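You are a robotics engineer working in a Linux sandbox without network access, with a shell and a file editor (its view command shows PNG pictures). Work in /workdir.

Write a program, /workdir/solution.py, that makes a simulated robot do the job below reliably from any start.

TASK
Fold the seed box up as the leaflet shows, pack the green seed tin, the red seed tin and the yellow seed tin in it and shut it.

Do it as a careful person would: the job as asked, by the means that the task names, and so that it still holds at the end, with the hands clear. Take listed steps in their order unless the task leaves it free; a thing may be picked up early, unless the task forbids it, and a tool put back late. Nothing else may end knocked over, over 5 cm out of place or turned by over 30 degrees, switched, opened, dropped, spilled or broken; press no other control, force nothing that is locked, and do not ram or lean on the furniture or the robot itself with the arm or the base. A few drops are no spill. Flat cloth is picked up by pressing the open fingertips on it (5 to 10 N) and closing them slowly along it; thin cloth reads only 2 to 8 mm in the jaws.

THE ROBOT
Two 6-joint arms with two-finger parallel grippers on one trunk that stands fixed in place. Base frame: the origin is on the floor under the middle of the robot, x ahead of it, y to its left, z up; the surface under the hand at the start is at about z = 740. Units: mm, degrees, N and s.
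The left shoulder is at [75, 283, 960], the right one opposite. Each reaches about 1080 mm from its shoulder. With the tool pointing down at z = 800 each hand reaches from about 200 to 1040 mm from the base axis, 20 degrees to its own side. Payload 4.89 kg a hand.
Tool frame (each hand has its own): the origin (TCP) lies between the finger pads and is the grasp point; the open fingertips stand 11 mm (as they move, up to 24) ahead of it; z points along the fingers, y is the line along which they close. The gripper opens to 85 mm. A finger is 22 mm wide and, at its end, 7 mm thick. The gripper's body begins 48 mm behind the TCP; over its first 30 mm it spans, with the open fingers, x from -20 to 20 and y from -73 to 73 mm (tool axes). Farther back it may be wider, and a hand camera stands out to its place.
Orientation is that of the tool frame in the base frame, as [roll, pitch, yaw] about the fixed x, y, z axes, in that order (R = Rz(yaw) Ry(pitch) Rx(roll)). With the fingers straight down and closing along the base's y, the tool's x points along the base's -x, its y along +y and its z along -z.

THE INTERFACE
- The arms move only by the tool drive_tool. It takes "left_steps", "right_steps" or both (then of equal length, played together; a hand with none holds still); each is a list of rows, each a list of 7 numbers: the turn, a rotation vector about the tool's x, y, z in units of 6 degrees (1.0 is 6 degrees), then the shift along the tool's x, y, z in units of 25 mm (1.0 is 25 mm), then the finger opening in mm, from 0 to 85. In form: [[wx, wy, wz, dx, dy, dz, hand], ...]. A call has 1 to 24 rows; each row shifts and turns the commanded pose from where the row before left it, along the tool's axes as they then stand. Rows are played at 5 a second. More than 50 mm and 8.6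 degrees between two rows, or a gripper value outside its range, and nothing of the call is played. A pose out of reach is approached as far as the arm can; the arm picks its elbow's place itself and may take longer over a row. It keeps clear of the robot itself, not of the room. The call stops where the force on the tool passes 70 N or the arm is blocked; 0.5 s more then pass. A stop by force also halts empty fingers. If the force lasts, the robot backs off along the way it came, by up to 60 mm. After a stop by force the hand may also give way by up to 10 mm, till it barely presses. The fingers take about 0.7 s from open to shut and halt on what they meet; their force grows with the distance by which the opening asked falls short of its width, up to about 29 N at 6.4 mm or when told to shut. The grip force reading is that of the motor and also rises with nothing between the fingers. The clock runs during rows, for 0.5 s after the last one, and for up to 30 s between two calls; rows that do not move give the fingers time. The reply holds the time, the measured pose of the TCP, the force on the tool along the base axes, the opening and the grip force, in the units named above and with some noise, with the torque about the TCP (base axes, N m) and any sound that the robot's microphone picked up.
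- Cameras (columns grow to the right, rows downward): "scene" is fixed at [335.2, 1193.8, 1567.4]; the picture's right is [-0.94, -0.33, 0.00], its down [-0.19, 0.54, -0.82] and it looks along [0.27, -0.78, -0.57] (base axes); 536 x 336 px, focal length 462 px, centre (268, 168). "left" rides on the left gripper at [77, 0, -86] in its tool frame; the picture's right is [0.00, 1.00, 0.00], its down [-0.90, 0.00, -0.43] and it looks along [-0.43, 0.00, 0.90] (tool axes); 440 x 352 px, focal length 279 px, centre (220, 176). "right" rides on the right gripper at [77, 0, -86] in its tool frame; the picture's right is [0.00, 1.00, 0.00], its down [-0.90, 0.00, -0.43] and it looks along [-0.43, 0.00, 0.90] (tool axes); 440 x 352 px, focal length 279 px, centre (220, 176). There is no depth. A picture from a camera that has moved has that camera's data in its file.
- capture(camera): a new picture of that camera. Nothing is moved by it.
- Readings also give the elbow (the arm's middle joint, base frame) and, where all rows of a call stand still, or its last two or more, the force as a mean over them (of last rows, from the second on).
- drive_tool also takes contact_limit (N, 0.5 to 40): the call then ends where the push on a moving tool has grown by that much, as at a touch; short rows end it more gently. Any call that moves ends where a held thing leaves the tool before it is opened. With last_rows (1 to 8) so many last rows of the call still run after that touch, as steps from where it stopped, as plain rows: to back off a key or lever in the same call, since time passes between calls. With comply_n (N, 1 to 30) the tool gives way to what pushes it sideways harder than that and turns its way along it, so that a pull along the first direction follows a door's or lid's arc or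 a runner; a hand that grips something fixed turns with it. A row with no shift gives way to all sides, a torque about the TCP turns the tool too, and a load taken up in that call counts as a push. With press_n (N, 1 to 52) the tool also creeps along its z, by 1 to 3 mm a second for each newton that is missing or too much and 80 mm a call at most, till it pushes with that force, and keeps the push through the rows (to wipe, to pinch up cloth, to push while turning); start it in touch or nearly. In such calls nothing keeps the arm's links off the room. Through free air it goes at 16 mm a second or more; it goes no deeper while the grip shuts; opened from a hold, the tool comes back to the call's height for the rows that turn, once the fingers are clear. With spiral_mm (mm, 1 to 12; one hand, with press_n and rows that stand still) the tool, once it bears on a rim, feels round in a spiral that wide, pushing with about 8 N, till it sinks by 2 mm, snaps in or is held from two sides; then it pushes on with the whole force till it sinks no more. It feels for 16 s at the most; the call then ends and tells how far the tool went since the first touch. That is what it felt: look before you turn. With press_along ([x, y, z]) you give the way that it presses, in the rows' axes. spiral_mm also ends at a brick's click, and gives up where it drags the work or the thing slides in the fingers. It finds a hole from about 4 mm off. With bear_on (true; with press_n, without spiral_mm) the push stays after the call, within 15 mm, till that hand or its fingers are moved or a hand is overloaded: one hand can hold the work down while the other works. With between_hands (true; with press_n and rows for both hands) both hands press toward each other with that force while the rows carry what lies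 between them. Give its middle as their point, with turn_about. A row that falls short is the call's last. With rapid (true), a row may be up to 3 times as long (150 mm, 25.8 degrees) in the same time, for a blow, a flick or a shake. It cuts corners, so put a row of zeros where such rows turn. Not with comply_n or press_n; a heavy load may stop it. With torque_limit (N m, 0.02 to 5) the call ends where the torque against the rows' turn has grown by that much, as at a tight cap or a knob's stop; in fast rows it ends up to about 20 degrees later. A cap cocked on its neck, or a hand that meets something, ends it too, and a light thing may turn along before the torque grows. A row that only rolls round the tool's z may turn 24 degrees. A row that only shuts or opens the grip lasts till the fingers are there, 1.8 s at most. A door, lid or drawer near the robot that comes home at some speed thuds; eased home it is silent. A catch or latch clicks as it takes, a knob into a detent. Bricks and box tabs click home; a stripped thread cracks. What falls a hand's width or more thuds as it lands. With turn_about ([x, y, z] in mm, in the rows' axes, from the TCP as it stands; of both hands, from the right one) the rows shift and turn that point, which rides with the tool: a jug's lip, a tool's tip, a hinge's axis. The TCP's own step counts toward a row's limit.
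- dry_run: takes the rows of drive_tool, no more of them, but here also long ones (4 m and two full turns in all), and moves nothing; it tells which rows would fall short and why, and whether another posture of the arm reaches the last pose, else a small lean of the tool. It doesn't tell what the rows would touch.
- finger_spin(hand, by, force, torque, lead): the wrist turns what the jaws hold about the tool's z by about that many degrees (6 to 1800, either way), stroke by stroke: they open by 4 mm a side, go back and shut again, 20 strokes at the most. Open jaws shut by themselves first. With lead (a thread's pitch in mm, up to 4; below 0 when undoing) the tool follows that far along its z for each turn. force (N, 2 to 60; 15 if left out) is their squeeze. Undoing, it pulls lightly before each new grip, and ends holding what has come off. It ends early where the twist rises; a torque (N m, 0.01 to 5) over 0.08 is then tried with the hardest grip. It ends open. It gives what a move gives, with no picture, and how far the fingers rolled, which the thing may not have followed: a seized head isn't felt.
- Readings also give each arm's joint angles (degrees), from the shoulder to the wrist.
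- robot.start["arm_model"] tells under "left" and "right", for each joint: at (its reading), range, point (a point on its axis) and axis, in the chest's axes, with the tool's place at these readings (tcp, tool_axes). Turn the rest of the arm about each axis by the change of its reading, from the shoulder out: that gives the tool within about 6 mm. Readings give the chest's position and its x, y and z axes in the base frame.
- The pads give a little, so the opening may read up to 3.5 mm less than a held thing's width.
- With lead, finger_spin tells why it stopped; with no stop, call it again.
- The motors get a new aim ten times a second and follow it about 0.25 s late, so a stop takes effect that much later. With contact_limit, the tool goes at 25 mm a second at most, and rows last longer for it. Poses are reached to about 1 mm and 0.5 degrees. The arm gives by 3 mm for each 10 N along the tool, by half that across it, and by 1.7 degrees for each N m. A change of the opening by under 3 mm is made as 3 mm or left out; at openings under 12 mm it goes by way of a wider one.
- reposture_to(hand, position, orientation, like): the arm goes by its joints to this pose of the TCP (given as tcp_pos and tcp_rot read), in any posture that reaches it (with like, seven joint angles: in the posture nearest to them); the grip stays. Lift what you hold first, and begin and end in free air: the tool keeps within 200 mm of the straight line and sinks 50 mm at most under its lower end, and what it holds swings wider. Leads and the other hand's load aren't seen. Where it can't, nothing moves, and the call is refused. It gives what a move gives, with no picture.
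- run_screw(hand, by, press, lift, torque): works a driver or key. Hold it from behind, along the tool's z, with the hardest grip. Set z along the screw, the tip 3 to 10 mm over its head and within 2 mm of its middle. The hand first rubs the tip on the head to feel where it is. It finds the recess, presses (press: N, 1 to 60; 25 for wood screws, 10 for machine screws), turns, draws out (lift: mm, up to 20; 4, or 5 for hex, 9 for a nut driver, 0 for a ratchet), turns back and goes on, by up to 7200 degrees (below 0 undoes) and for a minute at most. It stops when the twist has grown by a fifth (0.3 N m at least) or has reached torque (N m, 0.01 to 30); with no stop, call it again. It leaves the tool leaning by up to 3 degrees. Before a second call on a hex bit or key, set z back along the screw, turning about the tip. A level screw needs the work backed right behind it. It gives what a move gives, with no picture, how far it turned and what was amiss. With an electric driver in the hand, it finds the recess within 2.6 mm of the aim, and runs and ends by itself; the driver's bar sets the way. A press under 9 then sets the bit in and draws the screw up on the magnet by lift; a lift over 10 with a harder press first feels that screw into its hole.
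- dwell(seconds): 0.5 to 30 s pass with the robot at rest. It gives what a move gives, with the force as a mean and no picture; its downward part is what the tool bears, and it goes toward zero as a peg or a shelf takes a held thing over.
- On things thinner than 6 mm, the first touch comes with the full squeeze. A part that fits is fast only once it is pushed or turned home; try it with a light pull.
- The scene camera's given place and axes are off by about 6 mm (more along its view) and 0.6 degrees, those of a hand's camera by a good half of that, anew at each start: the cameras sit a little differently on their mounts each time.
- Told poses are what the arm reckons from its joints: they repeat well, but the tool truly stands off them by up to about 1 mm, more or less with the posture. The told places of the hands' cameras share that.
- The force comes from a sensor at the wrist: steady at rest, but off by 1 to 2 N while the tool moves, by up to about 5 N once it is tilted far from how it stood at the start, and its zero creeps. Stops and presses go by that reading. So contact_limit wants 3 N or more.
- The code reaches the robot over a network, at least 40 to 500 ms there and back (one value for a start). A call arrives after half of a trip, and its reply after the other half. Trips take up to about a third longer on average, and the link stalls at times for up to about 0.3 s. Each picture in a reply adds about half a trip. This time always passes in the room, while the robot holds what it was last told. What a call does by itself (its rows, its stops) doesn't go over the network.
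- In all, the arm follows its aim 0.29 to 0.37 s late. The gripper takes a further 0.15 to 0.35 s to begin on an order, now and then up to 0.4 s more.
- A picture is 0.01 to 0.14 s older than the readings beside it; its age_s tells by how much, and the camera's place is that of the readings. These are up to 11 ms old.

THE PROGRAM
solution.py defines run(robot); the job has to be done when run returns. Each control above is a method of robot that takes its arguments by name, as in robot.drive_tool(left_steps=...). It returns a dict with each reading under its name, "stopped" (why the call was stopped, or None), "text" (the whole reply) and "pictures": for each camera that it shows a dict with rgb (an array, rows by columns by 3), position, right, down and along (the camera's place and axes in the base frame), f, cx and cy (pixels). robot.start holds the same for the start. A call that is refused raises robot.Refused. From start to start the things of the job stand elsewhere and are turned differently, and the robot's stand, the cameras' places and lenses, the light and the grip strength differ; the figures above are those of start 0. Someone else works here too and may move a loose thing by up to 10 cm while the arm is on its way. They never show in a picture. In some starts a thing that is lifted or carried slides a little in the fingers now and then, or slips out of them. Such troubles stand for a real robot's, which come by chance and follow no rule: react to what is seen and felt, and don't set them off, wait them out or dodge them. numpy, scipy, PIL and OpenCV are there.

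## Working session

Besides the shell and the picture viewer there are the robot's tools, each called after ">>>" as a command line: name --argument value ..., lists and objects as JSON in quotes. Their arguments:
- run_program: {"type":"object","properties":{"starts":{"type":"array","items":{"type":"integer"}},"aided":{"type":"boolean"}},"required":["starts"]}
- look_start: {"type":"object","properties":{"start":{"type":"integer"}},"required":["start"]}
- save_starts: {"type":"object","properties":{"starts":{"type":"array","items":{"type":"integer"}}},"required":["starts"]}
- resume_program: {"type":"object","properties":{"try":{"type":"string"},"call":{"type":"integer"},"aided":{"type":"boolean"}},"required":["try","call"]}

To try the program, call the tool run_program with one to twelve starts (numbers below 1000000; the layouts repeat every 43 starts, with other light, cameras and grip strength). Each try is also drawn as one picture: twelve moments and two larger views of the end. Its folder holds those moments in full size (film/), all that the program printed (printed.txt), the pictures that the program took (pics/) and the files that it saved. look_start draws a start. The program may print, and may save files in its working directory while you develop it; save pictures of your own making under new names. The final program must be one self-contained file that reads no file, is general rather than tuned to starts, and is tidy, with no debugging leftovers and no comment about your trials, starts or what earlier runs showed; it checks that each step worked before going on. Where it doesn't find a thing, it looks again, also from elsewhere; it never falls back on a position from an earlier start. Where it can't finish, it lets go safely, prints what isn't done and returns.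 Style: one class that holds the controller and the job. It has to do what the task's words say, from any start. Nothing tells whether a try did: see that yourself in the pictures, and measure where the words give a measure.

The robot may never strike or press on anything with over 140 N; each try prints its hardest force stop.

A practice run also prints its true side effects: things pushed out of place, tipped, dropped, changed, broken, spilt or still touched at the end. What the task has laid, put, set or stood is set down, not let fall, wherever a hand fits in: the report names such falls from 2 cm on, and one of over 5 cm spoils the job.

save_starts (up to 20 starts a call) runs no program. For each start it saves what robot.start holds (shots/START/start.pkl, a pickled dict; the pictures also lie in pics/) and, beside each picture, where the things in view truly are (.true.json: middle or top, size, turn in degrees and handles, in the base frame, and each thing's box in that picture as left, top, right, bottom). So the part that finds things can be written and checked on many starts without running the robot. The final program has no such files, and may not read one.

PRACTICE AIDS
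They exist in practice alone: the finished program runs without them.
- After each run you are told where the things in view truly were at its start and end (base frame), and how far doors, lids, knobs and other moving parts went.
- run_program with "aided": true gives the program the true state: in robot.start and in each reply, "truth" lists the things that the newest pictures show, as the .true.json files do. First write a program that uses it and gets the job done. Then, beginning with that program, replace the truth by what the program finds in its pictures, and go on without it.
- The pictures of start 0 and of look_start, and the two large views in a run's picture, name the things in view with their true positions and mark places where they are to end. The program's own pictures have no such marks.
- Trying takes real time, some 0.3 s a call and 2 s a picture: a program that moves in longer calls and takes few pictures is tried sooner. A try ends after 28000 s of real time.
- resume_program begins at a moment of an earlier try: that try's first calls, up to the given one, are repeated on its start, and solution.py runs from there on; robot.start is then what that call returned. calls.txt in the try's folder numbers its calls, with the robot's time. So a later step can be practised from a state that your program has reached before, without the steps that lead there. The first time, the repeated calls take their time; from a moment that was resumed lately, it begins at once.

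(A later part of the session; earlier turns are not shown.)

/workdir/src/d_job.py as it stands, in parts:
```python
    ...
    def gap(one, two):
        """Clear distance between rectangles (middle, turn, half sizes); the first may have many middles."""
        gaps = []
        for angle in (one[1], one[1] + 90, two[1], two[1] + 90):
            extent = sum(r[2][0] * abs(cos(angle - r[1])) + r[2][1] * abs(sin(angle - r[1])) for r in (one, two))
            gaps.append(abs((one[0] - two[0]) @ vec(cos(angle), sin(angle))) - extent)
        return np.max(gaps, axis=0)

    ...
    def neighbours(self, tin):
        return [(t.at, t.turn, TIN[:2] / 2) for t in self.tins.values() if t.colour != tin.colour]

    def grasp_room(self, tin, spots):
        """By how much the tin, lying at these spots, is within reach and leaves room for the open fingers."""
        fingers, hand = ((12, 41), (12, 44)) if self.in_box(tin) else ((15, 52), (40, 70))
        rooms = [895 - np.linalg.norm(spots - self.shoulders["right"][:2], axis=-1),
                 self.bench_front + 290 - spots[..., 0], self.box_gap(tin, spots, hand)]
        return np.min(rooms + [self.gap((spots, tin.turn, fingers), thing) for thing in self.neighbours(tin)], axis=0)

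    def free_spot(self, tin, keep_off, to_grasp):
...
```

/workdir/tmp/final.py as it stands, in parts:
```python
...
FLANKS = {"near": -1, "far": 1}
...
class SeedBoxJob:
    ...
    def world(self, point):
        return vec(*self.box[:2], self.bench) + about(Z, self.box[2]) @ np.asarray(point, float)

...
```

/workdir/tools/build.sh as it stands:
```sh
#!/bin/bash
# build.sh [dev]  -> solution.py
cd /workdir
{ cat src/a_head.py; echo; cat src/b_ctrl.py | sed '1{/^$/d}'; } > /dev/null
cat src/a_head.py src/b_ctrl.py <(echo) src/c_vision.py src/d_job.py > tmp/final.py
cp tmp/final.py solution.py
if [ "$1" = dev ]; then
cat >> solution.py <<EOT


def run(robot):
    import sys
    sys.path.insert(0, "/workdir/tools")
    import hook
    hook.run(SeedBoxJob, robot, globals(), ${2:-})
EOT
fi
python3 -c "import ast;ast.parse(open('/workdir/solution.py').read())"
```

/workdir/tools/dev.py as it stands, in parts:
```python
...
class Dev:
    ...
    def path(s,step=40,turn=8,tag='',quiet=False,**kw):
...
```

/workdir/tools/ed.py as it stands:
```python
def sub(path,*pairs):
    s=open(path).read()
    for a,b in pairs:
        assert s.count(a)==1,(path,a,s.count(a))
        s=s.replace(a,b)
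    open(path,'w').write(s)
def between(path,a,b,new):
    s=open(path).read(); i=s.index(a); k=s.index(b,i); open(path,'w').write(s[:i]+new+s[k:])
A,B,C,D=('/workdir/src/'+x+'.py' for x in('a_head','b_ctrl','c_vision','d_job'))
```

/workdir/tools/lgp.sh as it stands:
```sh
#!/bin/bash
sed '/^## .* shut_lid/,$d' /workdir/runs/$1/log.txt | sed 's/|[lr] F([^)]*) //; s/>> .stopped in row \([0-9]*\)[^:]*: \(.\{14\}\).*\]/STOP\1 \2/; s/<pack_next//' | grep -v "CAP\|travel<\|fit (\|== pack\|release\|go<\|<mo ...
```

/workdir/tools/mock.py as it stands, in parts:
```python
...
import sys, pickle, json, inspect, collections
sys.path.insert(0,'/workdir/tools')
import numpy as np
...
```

```bash
cd /workdir && grep -n "^## " runs/060_start92/log.txt; tools/lgp.sh 060_start92 | awk '/^## .* pack/,0' | head -170
```

```text
1:## 0 survey real 0s
9:## 3 set_out real 5s
10:## 3 calibrate real 5s
80:## 60 fold_sides real 159s
81:## 60 fold_side_near real 159s
104:## 79 fold_side_far real 235s
121:## 93 fold_ears real 298s
122:## 93 fold_back_ear_near real 298s
135:## 103 fold_back_ear_far real 358s
148:## 113 fold_front_ear_near real 421s
165:## 126 fold_front_ear_far real 473s
174:## 132 fold_front real 505s
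175:## 132 raise_front_wall real 505s
195:## 149 lock_inner_wall real 609s
212:## 163 fold_back_wall real 680s
213:## 163 raise_back_wall real 680s
231:## 175 fold_lid_flaps real 730s
232:## 175 lay_lid_down real 730s
242:## 181 fold_wing_near real 761s
266:## 200 fold_wing_far real 834s
283:## 213 fold_flap real 885s
298:## 224 lift_lid real 928s
318:## 240 pack real 997s
323:## 243 pack_next real 1004s
341:## 255 pack_next real 1043s
358:## 266 pack_next real 1072s
364:## 269 pack_next real 1079s
383:## 282 pack_next real 1130s
397:## 292 pack_next real 1159s
416:## 303 pack_next real 1194s
429:## 312 pack_next real 1215s
437:## 317 pack_next real 1225s
450:## 326 pack_next real 1254s
458:## 331 pack_next real 1265s
471:## 340 pack_next real 1296s
479:## 345 pack_next real 1305s
492:## 354 pack_next real 1333s
511:## 365 pack_next real 1363s
525:## 375 pack_next real 1391s
544:## 385 pack_next real 1414s
558:## 395 pack_next real 1439s
579:## 406 shut real 1462s
580:## 406 shut_lid real 1462s
## 240 pack real 997s
## 243 pack_next real 1004s
      tin green (596,-236) 81 (85.6,55.6) whole err(0.2,-0.2) 1
248 548 take_tin conta=6 |r4 (-18.3,-470,11.4) w78.0 
249 551 take_tin |r3 (-18.4,-470,5.0) w54.0 
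250 556 carry_tin |r21 (-1.9,47.4,80.4) w54.0 e(-1.8,-0.6,0.4) 
251 560 set_down<carry_tin conta=6 |r15 (-1.6,47.8,8.5) w54.0 e(-1.5,-0.2,2.9) STOP15 the for ['stop 
252 562 carry_tin |r3 (-1.6,47.8,10.5) w62.7 
253 563 carry_tin |r3 (-2.0,47.9,95.0) w62.7 
      tin green (604,283) 1 (86.3,57.3) whole err(0.0,1.3) 0
## 255 pack_next real 1043s
      tin red (767,-186) 53 (86.2,56.0) whole err(0.3,-0.9) 0
260 574 take_tin conta=6 |r4 (153,-423,12.2) w78.0 
261 576 take_tin |r3 (153,-424,5.9) w54.0 
262 581 carry_tin |r15 (38.6,-26.8,76.1) w5.1 STOP15 the hel ['stop 
263 582 carry_tin |r3 (38.6,-26.7,82.4) w63.3 
264 584 carry_tin |r1 (38.7,-26.6,94.5) w63.3 
      tin green (604,283) 1 (86.5,57.3) whole err(0.4,1.2) 0
## 266 pack_next real 1072s
      tin red (666,183) -88 (77.0,66.3) part err(3.0,-0.4) 1
## 269 pack_next real 1079s
      tin red (663,185) -90 (70.9,66.4) part err(-0.3,1.6) -1
273 601 land<slide_tin conta=6 |r11 (54.4,-50.0,57.0) w0.0 e(0.0,0.7,33.1) STOP9 the forc ['sto 
274 603 press<bear_down press=8 |r6 (54.4,-50.2,57.1) w0.0 e(0.2,-0.0,2.0) F(0.0,2.9,7.9)  BOX(608.4,235.3,1.0)
275 605 press<slide_tin press=8 |r6 (13.3,-50.1,52.2) w0.0 F(-0.3,4.2,5.6)  BOX(606.0,230.0,-0.0)
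278 612 sweep_walls<slide_tin conta=8 |r9 (81.4,-50.0,61.6) w30.0 
280 620 sweep_walls<slide_tin conta=8 |r9 (55.3,-52.1,57.9) w30.0 BW=34 LBE=97 BOX(606.1,237.3,1.0)
      tin green (600,297) 13 (88.3,57.2) whole err(1.0,1.1) -0
      tin red (638,222) 64 (87.5,58.4) whole err(1.7,0.8) 0
## 282 pack_next real 1130s
      tin red (635,221) 63 (88.1,58.4) whole err(-0.5,0.4) -1
287 636 land<slide_tin conta=6 |r11 (30.0,-14.8,24.1) w0.0 
288 638 press<bear_down press=8 |r6 (30.0,-14.9,23.6) w0.0 e(-0.1,0.1,1.7) F(1.8,3.5,7.5) 
289 640 press<slide_tin press=8 |r3 (29.6,-16.2,23.4) w0.0 e(-0.5,1.4,4.0) F(1.7,3.9,8.1) 
      tin red (638,219) 64 (87.4,57.2) whole err(2.9,0.5) -0
## 292 pack_next real 1159s
      tin red (637,221) 64 (87.2,57.0) whole err(2.0,1.5) 0
296 650 take_tin conta=6 |r7 (33.2,-14.8,10.4) w66.0 
297 652 take_tin |r3 (33.5,-14.9,7.7) w54.0 
298 655 carry_tin |r8 (38.5,-26.9,79.3) w54.0 
299 658 set_down<carry_tin conta=6 |r15 (38.7,-26.6,7.7) w54.0 
300 660 carry_tin |r3 (38.2,-26.5,8.3) w62.7 
301 662 carry_tin |r3 (38.3,-26.3,95.2) w62.7 
      tin green (600,297) 13 (88.2,57.3) whole err(1.0,2.3) -0
      tin red (644,207) -89 (88.1,57.5) whole err(1.8,0.1) 1
      tin green (600,297) 13 (88.2,57.3) whole err(1.0,2.3) -0
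      tin red (644,207) -89 (88.1,57.5) whole err(1.8,0.1) 1
## 303 pack_next real 1194s
      tin green (602,296) 13 (90.8,57.4) whole err(3.1,1.0) -0
307 672 land<slide_tin conta=6 |r4 (-2.2,59.7,25.1) w0.0 F(0.1,1.1,3.2) 
308 674 press<bear_down press=8 |r6 (-2.4,59.8,25.1) w0.0 e(0.1,0.2,3.4) F(1.9,0.6,8.3) 
309 676 press<slide_tin press=8 |r6 (-32.4,40.9,24.8) w0.0 e(0.9,1.6,4.1) F(2.8,1.8,7.1) 
      tin green (571,276) 13 (87.3,57.3) whole err(2.2,0.3) 0
## 312 pack_next real 1215s
      tin green (571,276) 13 (86.3,57.1) whole err(1.9,-0.3) 0
316 684 take_tin conta=6 |r7 (-32.0,40.7,38.4) w66.3 e(0.1,-0.1,27.5) STOP5 the forc ['sto 
317 686 take_tin |r3 (-32.3,40.7,38.6) w66.3 
## 317 pack_next real 1225s
      tin green (568,276) 13 (87.8,57.9) whole err(-0.1,-0.1) -0
321 698 land<slide_tin conta=6 |r11 (-36.2,40.8,24.3) w0.0 
322 700 press<bear_down press=8 |r6 (-36.2,40.9,23.5) w0.0 e(0.2,0.6,1.6) F(-1.0,0.8,8.0) 
323 701 press<slide_tin press=8 |r3 (-36.2,40.8,23.6) w0.0 e(0.6,1.3,4.0) F(1.4,2.4,7.3) 
      tin green (571,276) 13 (87.4,57.1) whole err(3.3,0.1) -0
## 326 pack_next real 1254s
      tin green (570,275) 13 (86.8,57.0) whole err(2.5,-0.6) -0
330 710 take_tin conta=6 |r7 (-32.2,40.6,38.5) w66.0 e(0.4,0.1,27.7) STOP5 the forc ['sto 
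331 712 take_tin |r3 (-32.4,40.6,38.7) w66.0 
## 331 pack_next real 1265s
      tin green (568,276) 13 (87.9,58.0) whole err(0.1,-0.3) 0
335 725 land<slide_tin conta=6 |r11 (-36.3,40.0,23.9) w0.0 
336 727 press<bear_down press=8 |r6 (-36.4,39.9,23.5) w0.0 e(-0.1,-0.2,1.6) F(-1.1,1.4,6.9) 
337 728 press<slide_tin press=8 |r3 (-36.3,39.8,23.5) w0.0 e(0.5,0.2,3.6) F(0.6,2.4,8.4) 
      tin green (571,276) 13 (87.4,57.2) whole err(3.0,0.0) -0
## 340 pack_next real 1296s
      tin green (570,275) 13 (86.4,57.0) whole err(2.0,-0.5) -0
344 737 take_tin conta=6 |r7 (-32.9,41.2,38.9) w66.3 e(0.1,0.5,28.0) STOP5 the forc ['sto 
345 738 take_tin |r3 (-33.0,41.2,39.2) w66.3 
## 345 pack_next real 1305s
      tin green (568,276) 13 (88.1,57.9) whole err(-0.1,-0.1) -0
349 751 land<slide_tin conta=6 |r11 (-36.5,40.3,24.2) w0.0 
350 753 press<bear_down press=8 |r6 (-36.6,40.6,23.3) w0.0 F(1.4,-0.4,8.6) 
351 754 press<slide_tin press=8 |r3 (-36.6,40.6,23.3) w0.0 e(0.3,1.3,4.4) F(0.7,2.4,8.3) 
      tin green (571,276) 13 (87.4,57.1) whole err(3.0,0.1) -0
## 354 pack_next real 1333s
      tin green (570,276) 13 (86.6,57.1) whole err(2.2,-0.5) 0
358 764 take_tin conta=6 |r7 (-33.0,40.0,10.5) w66.0 LBE=90
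359 767 take_tin |r3 (-33.0,40.0,7.9) w54.0 
360 769 carry_tin |r6 (-0.4,47.1,79.9) w54.0 
361 772 set_down<carry_tin conta=6 |r15 (-0.5,47.2,7.8) w54.0 e(-0.5,-0.8,1.7) 
362 774 carry_tin |r3 (-0.5,47.2,9.0) w62.7 
363 776 carry_tin |r3 (-0.3,47.4,94.5) w62.7 
      tin green (602,284) 1 (86.6,57.2) whole err(1.5,1.5) 0
      tin red (643,208) -89 (89.0,57.7) whole err(2.1,0.9) 0
      tin green (602,284) 1 (86.6,57.2) whole err(1.5,1.5) 0
      tin red (643,208) -89 (89.0,57.7) whole err(2.1,0.9) 0
## 365 pack_next real 1363s
      tin yellow (905,-243) -87 (83.8,60.3) whole err(-3.5,-1.6) -0
370 787 land<slide_tin conta=6 |r4 (289,-484,25.4) w0.0 e(0.3,0.4,2.6) F(-0.2,1.9,6.5) 
371 790 press<bear_down press=8 |r6 (289,-484,25.4) w0.0 e(0.7,0.4,4.5) F(0.2,0.4,7.3) 
372 793 press<slide_tin press=8 |r14 (155,-485,25.2) w0.0 e(2.2,-0.0,3.5) F(3.5,1.0,7.4) 
      tin yellow (773,-246) -87 (84.6,56.3) whole err(-0.9,-1.3) -0
## 375 pack_next real 1391s
      tin yellow (774,-246) -87 (85.6,54.8) whole err(0.4,-0.7) -0
379 804 take_tin conta=6 |r4 (162,-484,11.7) w78.3 
380 806 take_tin |r3 (162,-484,5.0) w54.0 
381 808 carry_tin |r16 (55.3,-236,30.5) w0.0 e(97.4,-207,-45.7) STOP8 the held ['sto 
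382 811 carry_tin |r3 (55.4,-236,36.4) w63.6 
383 812 carry_tin |r2 (55.2,-236,95.5) w63.6 
      tin green (602,285) 1 (86.8,57.2) whole err(2.1,1.6) 0
      tin red (643,208) -89 (89.5,56.3) whole err(2.1,0.7) 0
      tin yellow (702,-70.5) -80 (84.9,55.6) whole err(-1.1,2.5) -0
      tin green (602,285) 1 (86.8,57.2) whole err(2.1,1.6) 0
      tin red (643,208) -89 (89.5,56.3) whole err(2.1,0.7) 0
## 385 pack_next real 1414s
      tin yellow (703,-72.8) -80 (85.6,55.8) whole err(-0.4,0.2) -0
390 828 land<slide_tin conta=6 |r11 (92.9,-310,24.2) w0.0 
391 830 press<bear_down press=8 |r6 (92.2,-311,17.8) w0.0 e(-0.4,0.1,-4.2) F(0.6,0.3,7.9) 
392 832 press<slide_tin press=8 |r3 (87.0,-315,18.0) w0.0 e(1.6,1.3,4.1) F(2.3,2.4,6.9) 
      tin yellow (698,-78.4) -80 (85.0,55.8) whole err(-0.1,-0.4) 0
## 395 pack_next real 1439s
      tin yellow (699,-78.1) -80 (84.3,54.9) whole err(0.6,-0.1) 0
399 842 take_tin conta=6 |r4 (89.4,-316,11.4) w78.3 
400 844 take_tin |r3 (89.4,-315,4.9) w54.0 
401 847 carry_tin |r12 (-38.0,-26.9,80.9) w54.0 
402 850 set_down<carry_tin conta=6 |r15 (-37.8,-26.6,7.9) w54.0 e(0.1,0.3,2.8) F(-0.8,0.0,3.9) 
403 853 carry_tin |r3 (-37.8,-26.6,9.9) w62.7 e(0.1,0.3,2.8) 
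404 855 carry_tin |r3 (-38.9,-28.1,94.0) w62.7 e(-1.0,-1.2,1.8) 
      tin green (601,284) 1 (87.5,57.5) whole err(1.4,1.2) 0
      tin red (643,208) -89 (89.2,56.8) whole err(2.0,0.7) 0
      tin yellow (566,208) -89 (86.3,55.4) whole err(0.6,0.5) 0
      tin green (601,284) 1 (87.5,57.5) whole err(1.4,1.2) 0
      tin red (643,208) -89 (89.2,56.8) whole err(2.0,0.7) 0
      tin yellow (566,208) -89 (86.3,55.4) whole err(0.6,0.5) 0
## 406 shut real 1462s
```

```bash
cd /workdir && sed -n 140,216p runs/060_start93/log.txt | cut -c1-260
```

```text
107 266 sweep_ear<fold_back_ear conta=8 |l7 (135,72.4,20.6) w0.0 |r F(0.1,-0.6,43.0) 
108 272 sweep_ear<fold_back_ear |l24 (71.2,54.1,20.6) w0.0 |r F(-3.1,-2.2,43.7) RBE=165 RS=88 BOX(656.9,191.4,1.6)
109 274 sweep_ear<fold_back_ear |l5 (60.0,110,21.0) w0.0 |r F(-2.6,-3.2,43.6) RBE=89
110 279 travel<fold_back_ear |l17 (74.3,121,10.3) w0.0 |r F(-2.9,-2.1,43.4) 
111 282 fold_back_ear<fold_ears |l13 (105,59.9,9.3) w65.5 |r F(-3.1,-2.2,43.2) RBE=152
112 287 fold_back_ear<fold_ears |l18 (91.8,54.2,8.9) w9.1 e(-2.0,-0.7,-0.8) F(-7.2,-0.6,-1.1) |r F(-2.3,-1.9,43.2) RBE=172
113 290 fold_back_ear<fold_ears |l5 (83.6,74.4,69.8) w40.1 |r F(-2.1,-2.4,43.1) RBE=101 RS=86
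114 294 travel<look |l14 (-40.6,110,224) w85.1 |r F(-1.8,-1.6,43.2) 
115 294 look<look_on CAP left 
      fit (656,190,1.3) m135 s0.81 err(-1.1,-1.2,-0.2) NS=89 NFE=-41 NBE=103 FS=87 FFE=-46 FBE=97
   == fold_back_ear('far',) -> True
## 115 fold_front_ear_near real 531s
116 297 release<travel |r6 (3.2,-22.0,16.4) w0.0 e(0.4,-0.9,-2.9)  BOX(657.7,192.6,1.5)
117 300 travel<pin |r8 (-40.0,-130,226) w85.1 
118 303 travel<pin |l6 (0.4,40.4,59.6) w0.0 
119 306 land<pin conta=6 |l7 (-0.1,40.3,8.8) w0.0 
120 309 press<bear_down press=35 |l6 (-1.0,40.3,1.6) w0.0 e(-0.9,0.6,-4.6) F(-0.7,-3.1,34.7) 
121 311 travel<look |l F(-0.8,-3.2,34.9) |r2 (-40.3,-129,225) w85.1 
122 311 look<look_on CAP right 
      tin red (677,-128) 50 (86.1,58.3) whole err(-0.1,-0.9) 1
      fit (656,193,1.7) m85 s0.77 err(-1.5,-0.1,0.2) NS=89 NFE=-38 NBE=103 FS=87 FFE=-43 FBE=104
123 315 travel<sweep_ear |l F(-1.0,-3.5,35.0) |r7 (-134,-72.1,69.8) w0.0 
124 318 sweep_ear<fold_front_ear conta=8 |l F(-0.9,-3.3,34.8) |r7 (-136,-72.3,19.3) w0.0 
125 324 sweep_ear<fold_front_ear |l F(-0.8,-3.4,35.2) |r24 (-71.3,-54.3,19.7) w0.0 LFE=162 LS=89
126 326 sweep_ear<fold_front_ear |l F(-1.0,-2.4,34.9) |r5 (-59.7,-109,19.3) w0.0 LFE=87
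127 329 travel<look |l F(-0.6,-3.4,35.2) |r7 (-39.9,-130,225) w85.1 
128 329 look<look_on CAP right 
      tin red (677,-128) 50 (86.2,58.0) whole err(-0.4,-1.0) 1
      fit (655,193,2.0) m87 s0.88 err(-2.5,-0.5,0.3) NS=89 NFE=85 NBE=103 FS=86 FFE=-43 FBE=105
   == fold_front_ear('near',) -> True
## 128 fold_front_ear_far real 591s
129 333 travel<sweep_ear |l F(-1.3,-3.0,35.1) |r8 (136,-72.6,70.0) w0.0 
130 336 sweep_ear<fold_front_ear conta=8 |l F(-0.9,-2.9,34.8) |r7 (135,-71.9,20.3) w0.0 
131 342 sweep_ear<fold_front_ear |l F(-3.2,1.2,5.2) |r24 (61.8,-84.3,18.9) w0.0 e(-9.1,-30.0,-1.1) >> 'stopped in row 23 (left hand): the forc ['stopped in row 23 (left hand): the force on the tool passed its limit at 70 N (the readings are from after the'] RF
132 345 let_go<fold_ears |l3 (1.4,43.7,4.2) w20.7 RFE=81 BOX(660.6,211.1,6.6)
133 347 let_go<fold_ears |l2 (0.2,74.7,64.4) w19.9 e(-0.9,0.3,-2.1) RFE=73 BOX(657.8,218.3,6.5)
134 350 let_go<fold_ears |r3 (61.0,-85.4,18.8) w10.1 RFE=71 BOX(655.5,225.3,6.6)
135 352 let_go<fold_ears |r2 (48.3,-108,84.0) w10.1 RFE=46 BOX(654.0,227.3,6.4)
## 135 fold_front_ear_far real 636s
136 354 travel<pin |r6 (-40.7,-131,226) w85.1 
137 356 travel<pin |l4 (0.0,39.4,58.2) w0.0 e(0.1,-0.6,-1.8) 
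138 359 land<pin conta=6 |l7 (0.2,40.2,7.6) w0.0 
139 362 press<bear_down press=35 |l6 (-0.9,40.1,2.0) w0.0 e(-0.9,0.3,-4.2) F(0.9,-5.5,34.7) 
140 364 travel<look |l F(0.9,-5.6,34.6) |r2 (-40.8,-130,225) w85.1 
141 364 look<look_on CAP right 
      tin red (677,-128) 50 (85.9,58.4) whole err(-0.2,-0.8) 1
      fit (656,193,6.2) m42 s0.40 err(2.1,-34.6,-0.2) NS=89 NFE=85 NBE=103 FS=92 FFE=-43 FBE=105
      fit (652,227,6.6) m63 s0.68 err(-2.2,-0.1,0.2) NS=89 NFE=85 NBE=103 FS=92 FFE=-43 FBE=105
142 367 release<travel |l5 (3.3,4.9,21.3) w0.0 e(-0.3,0.2,2.9) 
143 369 travel<pin |l4 (0.4,40.0,89.9) w0.0 
144 372 travel<turn_box |r10 (-51.0,-504,228) w85.1 e(1.3,0.7,-2.0) 
145 375 travel<turn_box |l10 (-157,255,12.5) w0.0 
146 377 turn_box<bring_box conta=6 |l4 (-155,255,0.0) w0.0 
147 381 turn_box<bring_box |l12 (-105,269,-0.5) w0.0  BOX(663.8,226.4,0.5)
148 382 turn_box<bring_box |l1 (-151,255,-0.3) w0.0 
149 385 travel<look |l10 (-39.2,109,224) w85.1 
150 385 look<bring_box CAP left 
      fit (662,225,0.2) m156 s0.81 err(-1.3,-1.1,-0.2) NS=90 NFE=85 NBE=103 FS=92 FFE=-43 FBE=105
151 390 travel<pin |r11 (-39.5,-130,224) w85.1 
152 393 travel<pin |l6 (-0.3,40.2,60.1) w0.0 
153 396 land<pin conta=6 |l7 (0.4,40.4,7.5) w0.0 
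154 399 press<bear_down press=35 |l6 (-0.7,40.3,1.7) w0.0 e(-0.5,0.5,-4.4) F(-0.1,-3.8,34.9) 
155 399 look<look_on CAP right 
      tin red (677,-128) 49 (86.1,58.5) whole err(-0.1,-1.1) 0
      fit (662,226,0.6) m100 s0.77 err(-1.7,0.0,0.2) NS=91 NFE=85 NBE=103 FS=91 FFE=-43 FBE=104
156 403 travel<sweep_ear |l F(-0.4,-3.3,34.8) |r8 (134,-72.8,69.7) w0.0 
157 406 sweep_ear<fold_front_ear conta=8 |l F(0.1,-3.4,34.8) |r7 (135,-72.4,20.3) w0.0 
158 413 sweep_ear<fold_front_ear |l F(-0.1,-2.9,34.9) |r24 (72.6,-54.4,20.6) w0.0 RFE=160 RS=88
159 415 sweep_ear<fold_front_ear |l F(-0.7,-1.5,35.0) |r5 (60.3,-109,20.1) w0.0 RFE=88
160 418 travel<look |l F(-0.1,-2.8,35.1) |r8 (-39.1,-130,225) w85.1 
161 418 look<look_on CAP right 
      tin red (676,-129) 49 (86.7,58.9) whole err(-0.5,-1.6) 0
      fit (662,227,0.7) m107 s0.90 err(-2.3,-0.0,0.2) NS=91 NFE=85 NBE=103 FS=88 FFE=86 FBE=104
   == fold_front_ear('far',) -> True
## 161 fold_front real 741s
## 161 raise_front_wall real 741s
162 423 travel<catch_edge |l F(0.1,-2.8,34.8) |r15 (0.6,-220,10.0) w0.0 
```

```bash
cd /workdir && sed -n 173,175p runs/060_start93/log.txt; ls runs/060_start93 | head -30; ls runs/060_start93/film; sed -n 128,136p runs/060_start93/calls.txt | cut -c1-600
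```

```text
131 342 sweep_ear<fold_front_ear |l F(-3.2,1.2,5.2) |r24 (61.8,-84.3,18.9) w0.0 e(-9.1,-30.0,-1.1) >> 'stopped in row 23 (left hand): the forc ['stopped in row 23 (left hand): the force on the tool passed its limit at 70 N (the readings are from after the'] RFE=85 RS=92 BOX(660.6,207.4,6.7)
132 345 let_go<fold_ears |l3 (1.4,43.7,4.2) w20.7 RFE=81 BOX(660.6,211.1,6.6)
133 347 let_go<fold_ears |l2 (0.2,74.7,64.4) w19.9 e(-0.9,0.3,-2.1) RFE=73 BOX(657.8,218.3,6.5)
calls.txt
film
film.png
log.txt
pics
printed.txt
s000_survey.pkl
s003_calibrate.pkl
s003_set_out.pkl
s062_fold_side_near.pkl
s062_fold_sides.pkl
s081_fold_side_far.pkl
s095_fold_back_ear_near.pkl
s095_fold_ears.pkl
s105_fold_back_ear_far.pkl
s115_fold_front_ear_near.pkl
s128_fold_front_ear_far.pkl
s135_fold_front_ear_far.pkl
s161_fold_front.pkl
s161_raise_front_wall.pkl
s178_lock_inner_wall.pkl
s191_fold_back_wall.pkl
s191_raise_back_wall.pkl
s203_fold_lid_flaps.pkl
s203_lay_lid_down.pkl
s209_fold_wing_near.pkl
s228_fold_wing_far.pkl
s241_fold_flap.pkl
s252_lift_lid.pkl
s268_pack.pkl
00_0s.png
01_40s.png
02_73s.png
03_101s.png
04_147s.png
05_213s.png
06_300s.png
07_418s.png
08_580s.png
09_681s.png
10_801s.png
11_932s.png
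128 329.7 s capture
129 333.1 s drive_tool
130 336.2 s drive_tool
131 341.9 s drive_tool
132 345.1 s drive_tool
133 346.8 s drive_tool
134 350.1 s drive_tool
135 351.7 s drive_tool
136 354.1 s drive_tool
```

```bash
cd /workdir && cat tools/hook.py
```

```text
"""dev logging around the job class"""
import glob, inspect, os, pickle, time, traceback, copy
import numpy as np
from boxm import true_frame
np.set_printoptions(precision=1, suppress=True, linewidth=200)
SKIP = {'call', 'drive', 'go', '<genexpr>', 'wrapper', 'run', 'repeat', '<module>', 'snap', '<listcomp>', '<lambda>'}
AB = lambda n: ''.join(w[0] for w in n.split()).upper()
def f(a): return '(' + ','.join(f'{x:.0f}' if abs(x) > 99 else f'{x:.1f}' for x in a) + ')'
def run(Job, robot, G, stop=None, script=None):
    LOG = open('log.txt', 'w', buffering=1); t0 = time.time()
    def log(*a): print(*a, file=LOG)
    class Dev(Job):
        truth = {}; ttins = []; n = 0; last_ang = {}; done = []
        def take(s, r):
            t = r.get('truth')
            if t:
                t = t['things'] if isinstance(t, dict) else t
                s.truth = {x['name'].replace('seed box ', ''): x for x in t}
                s.ttins = [x for x in t if x['name'] == 'seed tin']
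        def where(s):
            st = [x for x in inspect.stack(0) if x.filename.endswith('solution.py') and x.function not in SKIP]
            return '<'.join(x.function for x in st[:2])
        def tb(s):
            try: return np.array(true_frame(s.truth))
            except Exception: return None
        def angs(s):
            cur = {AB(n): x['now'] for n, x in s.truth.items() if 'now' in x}
            ch = {k: v for k, v in cur.items() if abs(v - s.last_ang.get(k, 0)) > 1.5}
            s.last_ang = {**s.last_ang, **ch}
            out = ' '.join(f'{k}={v:.0f}' for k, v in sorted(ch.items()))
            tb = s.tb()
            if tb is not None and (getattr(s, 'last_tb', None) is None or np.abs((tb - s.last_tb) * (1, 1, 3)).max() > 1):
                s.last_tb = tb; out += f' BOX({tb[0]:.1f},{tb[1]:.1f},{tb[2]:.1f})'
            b = s.truth.get('seed box')
            if b and b.get('tilt', 0) > 1: out += f" tilt{b['tilt']}"
            return out
        def call(s, control, **a):
            r = Job.call(s, control, **a); s.n += 1; s.take(r)
            out = f"{s.n} {s.now['clock']:.0f} {s.where()}"
            if control == 'capture': out += ' CAP ' + a['camera']
            else:
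                opt = ''.join(f' {k[:5]}={a[k]}' for k in ('press_n', 'contact_limit') if k in a)
                out += opt
                for h in ('left', 'right'):
                    F = np.array(s.now[h + '_contact_force'])
                    if h + '_steps' in a:
                        e = s.measured(h)[0] - s.aims[h][0]
                        tip = s.fingertip(h) if s.box is not None else s.measured(h)[0]
                        out += f" |{h[0]}{len(a[h + '_steps'])} {f(tip)} w{s.opening(h):.1f}"
                        if np.abs(e).max() > 1.5: out += f' e{f(e)}'
                        if np.abs(F).max() > 3: out += f' F{f(F)}'
                    elif np.abs(F).max() > 5: out += f' |{h[0]} F{f(F)}'
                extra = [l[:110] for l in r['text'].split('\n') if l and not l.startswith(('clock', 'left_', 'right_', 'chest', 'stops so', 'left joints', 'right joints'))]
                if extra or r['stopped']: out += f" >> {r['stopped']!r:.40} {extra}"
            log(out, s.angs())
            return r
        def snap(s, hand):
            v = Job.snap(s, hand); v.n = s.n
            pickle.dump(dict(state=s.state(), truth=s.truth, ttins=s.ttins, hand=hand, where=s.where()), open(f'v{s.n:03d}.pkl', 'wb'))
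            return v
        def fit_box(s, views, box, hinges=None, mounts=(), **k):
            fit = Job.fit_box(s, views, box, hinges, mounts, **k); tb = s.tb()
            if 'reaches' in k and not mounts: return fit
            same = np.abs(fit.box - getattr(s, 'last_fit', 0)).max() < 1 and s.n == getattr(s, 'last_n', 0); s.last_fit, s.last_n = fit.box, s.n
            if not same: log(f"      fit {f(fit.box)} m{fit.matched} s{fit.share:.2f}" + (f' err{f(fit.box - tb)}' if tb is not None else '')
                + ''.join(f' {AB(h)}={fit.folds[h]:.0f}' for h in hinges or ()) + ''.join(f' {h}{np.round(fit.mounts[h], 2).tolist()}' for h in mounts))
            return fit
        def likeliest(s, view, options):
            o = Job.likeliest(s, view, options)
            if len(options) > 1 and options.index(o): log('      likeliest', options.index(o), list(o.values()))
            return o
        def find_tin(s, view, colour, *a, **k):
            t = Job.find_tin(s, view, colour, *a, **k)
            if t and (t.whole or 'look_at_tin' in s.where() or 'pack_next' in s.where()) and (s.n < 4 or 'tin' in s.where() or 'pack' in s.where()) and not s.where().startswith('note_tins<look_at'):
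                near = min(s.ttins, key=lambda x: np.linalg.norm(np.array(x['centre'][:2]) - t.at), default=None)
                log(f"      tin {colour} {f(t.at)} {t.turn:.0f} {f(t.size)} {'whole' if t.whole else 'part'}" + (f" err{f(t.at - near['centre'][:2])} {(t.turn - near['yaw'] + 90) % 180 - 90:.0f}" if near else ''))
            return t
        def state(s):
            return copy.deepcopy({k: v for k, v in s.__dict__.items() if k not in ('robot',) and not callable(v)} | {'now': {k: v for k, v in s.now.items() if k != 'pictures'}})
        def repeat(s, what, action, *a, **k):
            def wrapper(*a):
                s.mark(action.__name__ + ''.join('_' + str(x) for x in a))
                try: ok = action(*a)
                except Job.Blocked as e: print(f"{s.n} blocked {action.__name__}{a} {str(e)[:60]}"); raise
                log(f'   == {action.__name__}{a} -> {ok}')
                if not ok and action.__name__ != 'pack_next': print(f"{s.n} retry {action.__name__}{a}")
                return ok
            return Job.repeat(s, what, wrapper, *a, **k)
        def mark(s, name):
            pickle.dump(dict(s.state(), mark=name), open(f's{s.n:03d}_{name}.pkl', 'wb'))
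            log(f'## {s.n} {name} real {time.time() - t0:.0f}s')
    job = Dev(robot); job.take(robot.start)
    resumed = None
    if robot.start['clock'] > 0:
        best = []
        for p in glob.glob('/workdir/runs/*/s[0-9]*.pkl'):
            st = pickle.load(open(p, 'rb'))
            if abs(st['now']['clock'] - robot.start['clock']) < 1.5 and all(np.allclose(st['now'][h + '_tcp_pos'], robot.start[h + '_tcp_pos'], atol=1.5) for h in ('left', 'right')):
                best.append((p.split('/')[-2], -os.path.getmtime(p), p, st))
        _, _, p, st = sorted(best, key=lambda x: (-int(x[0][:3]), -x[1]))[0]
        resumed = st.pop('mark'); job.__dict__.update(st); job.take(robot.start); print('resumed', p)
    names = [s for s in G.get('DEV_STEPS', ('survey', 'set_out', 'fold_sides', 'fold_ears', 'fold_front', 'fold_lid_flaps', 'fold_back_wall', 'pack', 'shut'))]
    if script:
        exec(open(script).read(), dict(G, job=job, log=log, f=f))
        return
    for name in names:
        def step(name=name, real=getattr(job, name)):
            if name in job.done: return
            job.mark(name)
            try: real()
            except Job.Failed: raise
            except Exception: print(traceback.format_exc()[-400:]); raise
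            job.done = job.done + [name]
            print(f"{name} ok: call {job.n}, {job.now['clock']:.0f}s, real {time.time() - t0:.0f}s")
            if name == stop: raise SystemExit
        setattr(job, name, step)
    try: job.run()
    except SystemExit: pass
    except Exception: print(traceback.format_exc()[-1200:])
    if job.truth: print(' '.join(f"{AB(n)}={x['now']:.0f}" for n, x in sorted(job.truth.items()) if 'now' in x))
```

```bash
cd /workdir && cp -r src bak/src_060 && cat > tmp/p61.py <<'EOF'
import sys; sys.path.insert(0,'/workdir/tools')
from ed import *
sub(D, ("""        return np.min(rooms + [self.gap((spots, tin.turn, fingers), thing) for thing in self.neighbours(tin)], axis=0)
""", """        ears = [(self.world((su * 66, 82, 0))[:2], self.box[2], (31, 8)) for su in FLANKS.values()]
        rooms += [self.gap((spots, tin.turn, fingers), thing) for thing in self.neighbours(tin) + ears]
        return np.min(rooms, axis=0)
"""))
EOF
python3 tmp/p61.py && tools/build.sh && diff bak/src_060/d_job.py src/d_job.py; (time python3 tools/mock.py 1 0 6 12) 2>&1 | tail -20
```

```text
211c211,213
<         return np.min(rooms + [self.gap((spots, tin.turn, fingers), thing) for thing in self.neighbours(tin)], axis=0)
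---
>         ears = [(self.world((su * 66, 82, 0))[:2], self.box[2], (31, 8)) for su in FLANKS.values()]
>         rooms += [self.gap((spots, tin.turn, fingers), thing) for thing in self.neighbours(tin) + ears]
>         return np.min(rooms, axis=0)
   slide yellow [ 955. -119.] -> [ 821 -127]
The box is folded, packed and shut.
0 front 550 station [660. 195.   0.] calls 261 pics 48 t 672 
    raise_back_wall<fold_back_wall {'gap': 117, 'ml': 337, 'mr': 118, 'low': 33, 'jl': 90, 'jr': 33}
   slide yellow [ 908. -241.] -> [ 769 -243]
The box is folded, packed and shut.
6 front 498 station [608. 235.   0.] calls 263 pics 49 t 678 
    raise_back_wall<fold_back_wall {'gap': 117, 'ml': 377, 'mr': 131, 'low': 33, 'jl': 102, 'jr': 37}
   slide red [758. -50.] -> [795 -95]
   slide yellow [ 859. -269.] -> [ 819 -275]
The box is folded, packed and shut.
12 front 548 station [658. 195.   0.] calls 284 pics 56 t 721 
    raise_back_wall<fold_back_wall {'gap': 117, 'ml': 339, 'mr': 120, 'low': 33, 'jl': 90, 'jr': 33}

real	0m45.706s
user	0m40.034s
sys	0m5.786s
```

```bash
cd /workdir && grep -c "^class \|^def " solution.py; grep -n "^class \|^def \|open(\|pickle\|import \|truth\|# " solution.py | cut -c1-150; awk 'length>125' solution.py | wc -l; python3 -m pyflakes solution.py 2>&1 | head
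```

```text
13
6:import re
7:from contextlib import suppress
8:from types import SimpleNamespace
10:import cv2
11:import numpy as np
12:from scipy.optimize import least_squares
13:from scipy.spatial.transform import Rotation
16:def vec(*values):
20:def unit(v):
24:def sin(angle):
28:def cos(angle):
32:def wrap(angle, period=360):
36:def about(axis, angle):
40:def heading(angle):
48:def down(lean=0, yaw=0, tilt=0):
53:def other(hand):
57:def mirrored(half):
61:def blank_panels():
99:# Ways to hold the box down: the hand, its spot (u, v), lean and force, and the v that the other hand looks from.
104:class SeedBoxJob:
134:    # ---------------------------------------------------------------- readings and arm geometry
202:    # ---------------------------------------------------------------- moving
330:    # ---------------------------------------------------------------- pictures
415:    # ---------------------------------------------------------------- finding the box
579:    # ---------------------------------------------------------------- finding the tins
665:    # ---------------------------------------------------------------- setting the work out
770:    # ---------------------------------------------------------------- sliding tins
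914:    # ---------------------------------------------------------------- holding the box
951:    # ---------------------------------------------------------------- folding
1211:    # ---------------------------------------------------------------- packing
1288:    # ---------------------------------------------------------------- shutting
1372:    # ---------------------------------------------------------------- the job
1404:def run(robot):
0
python3.13: No module named pyflakes
```

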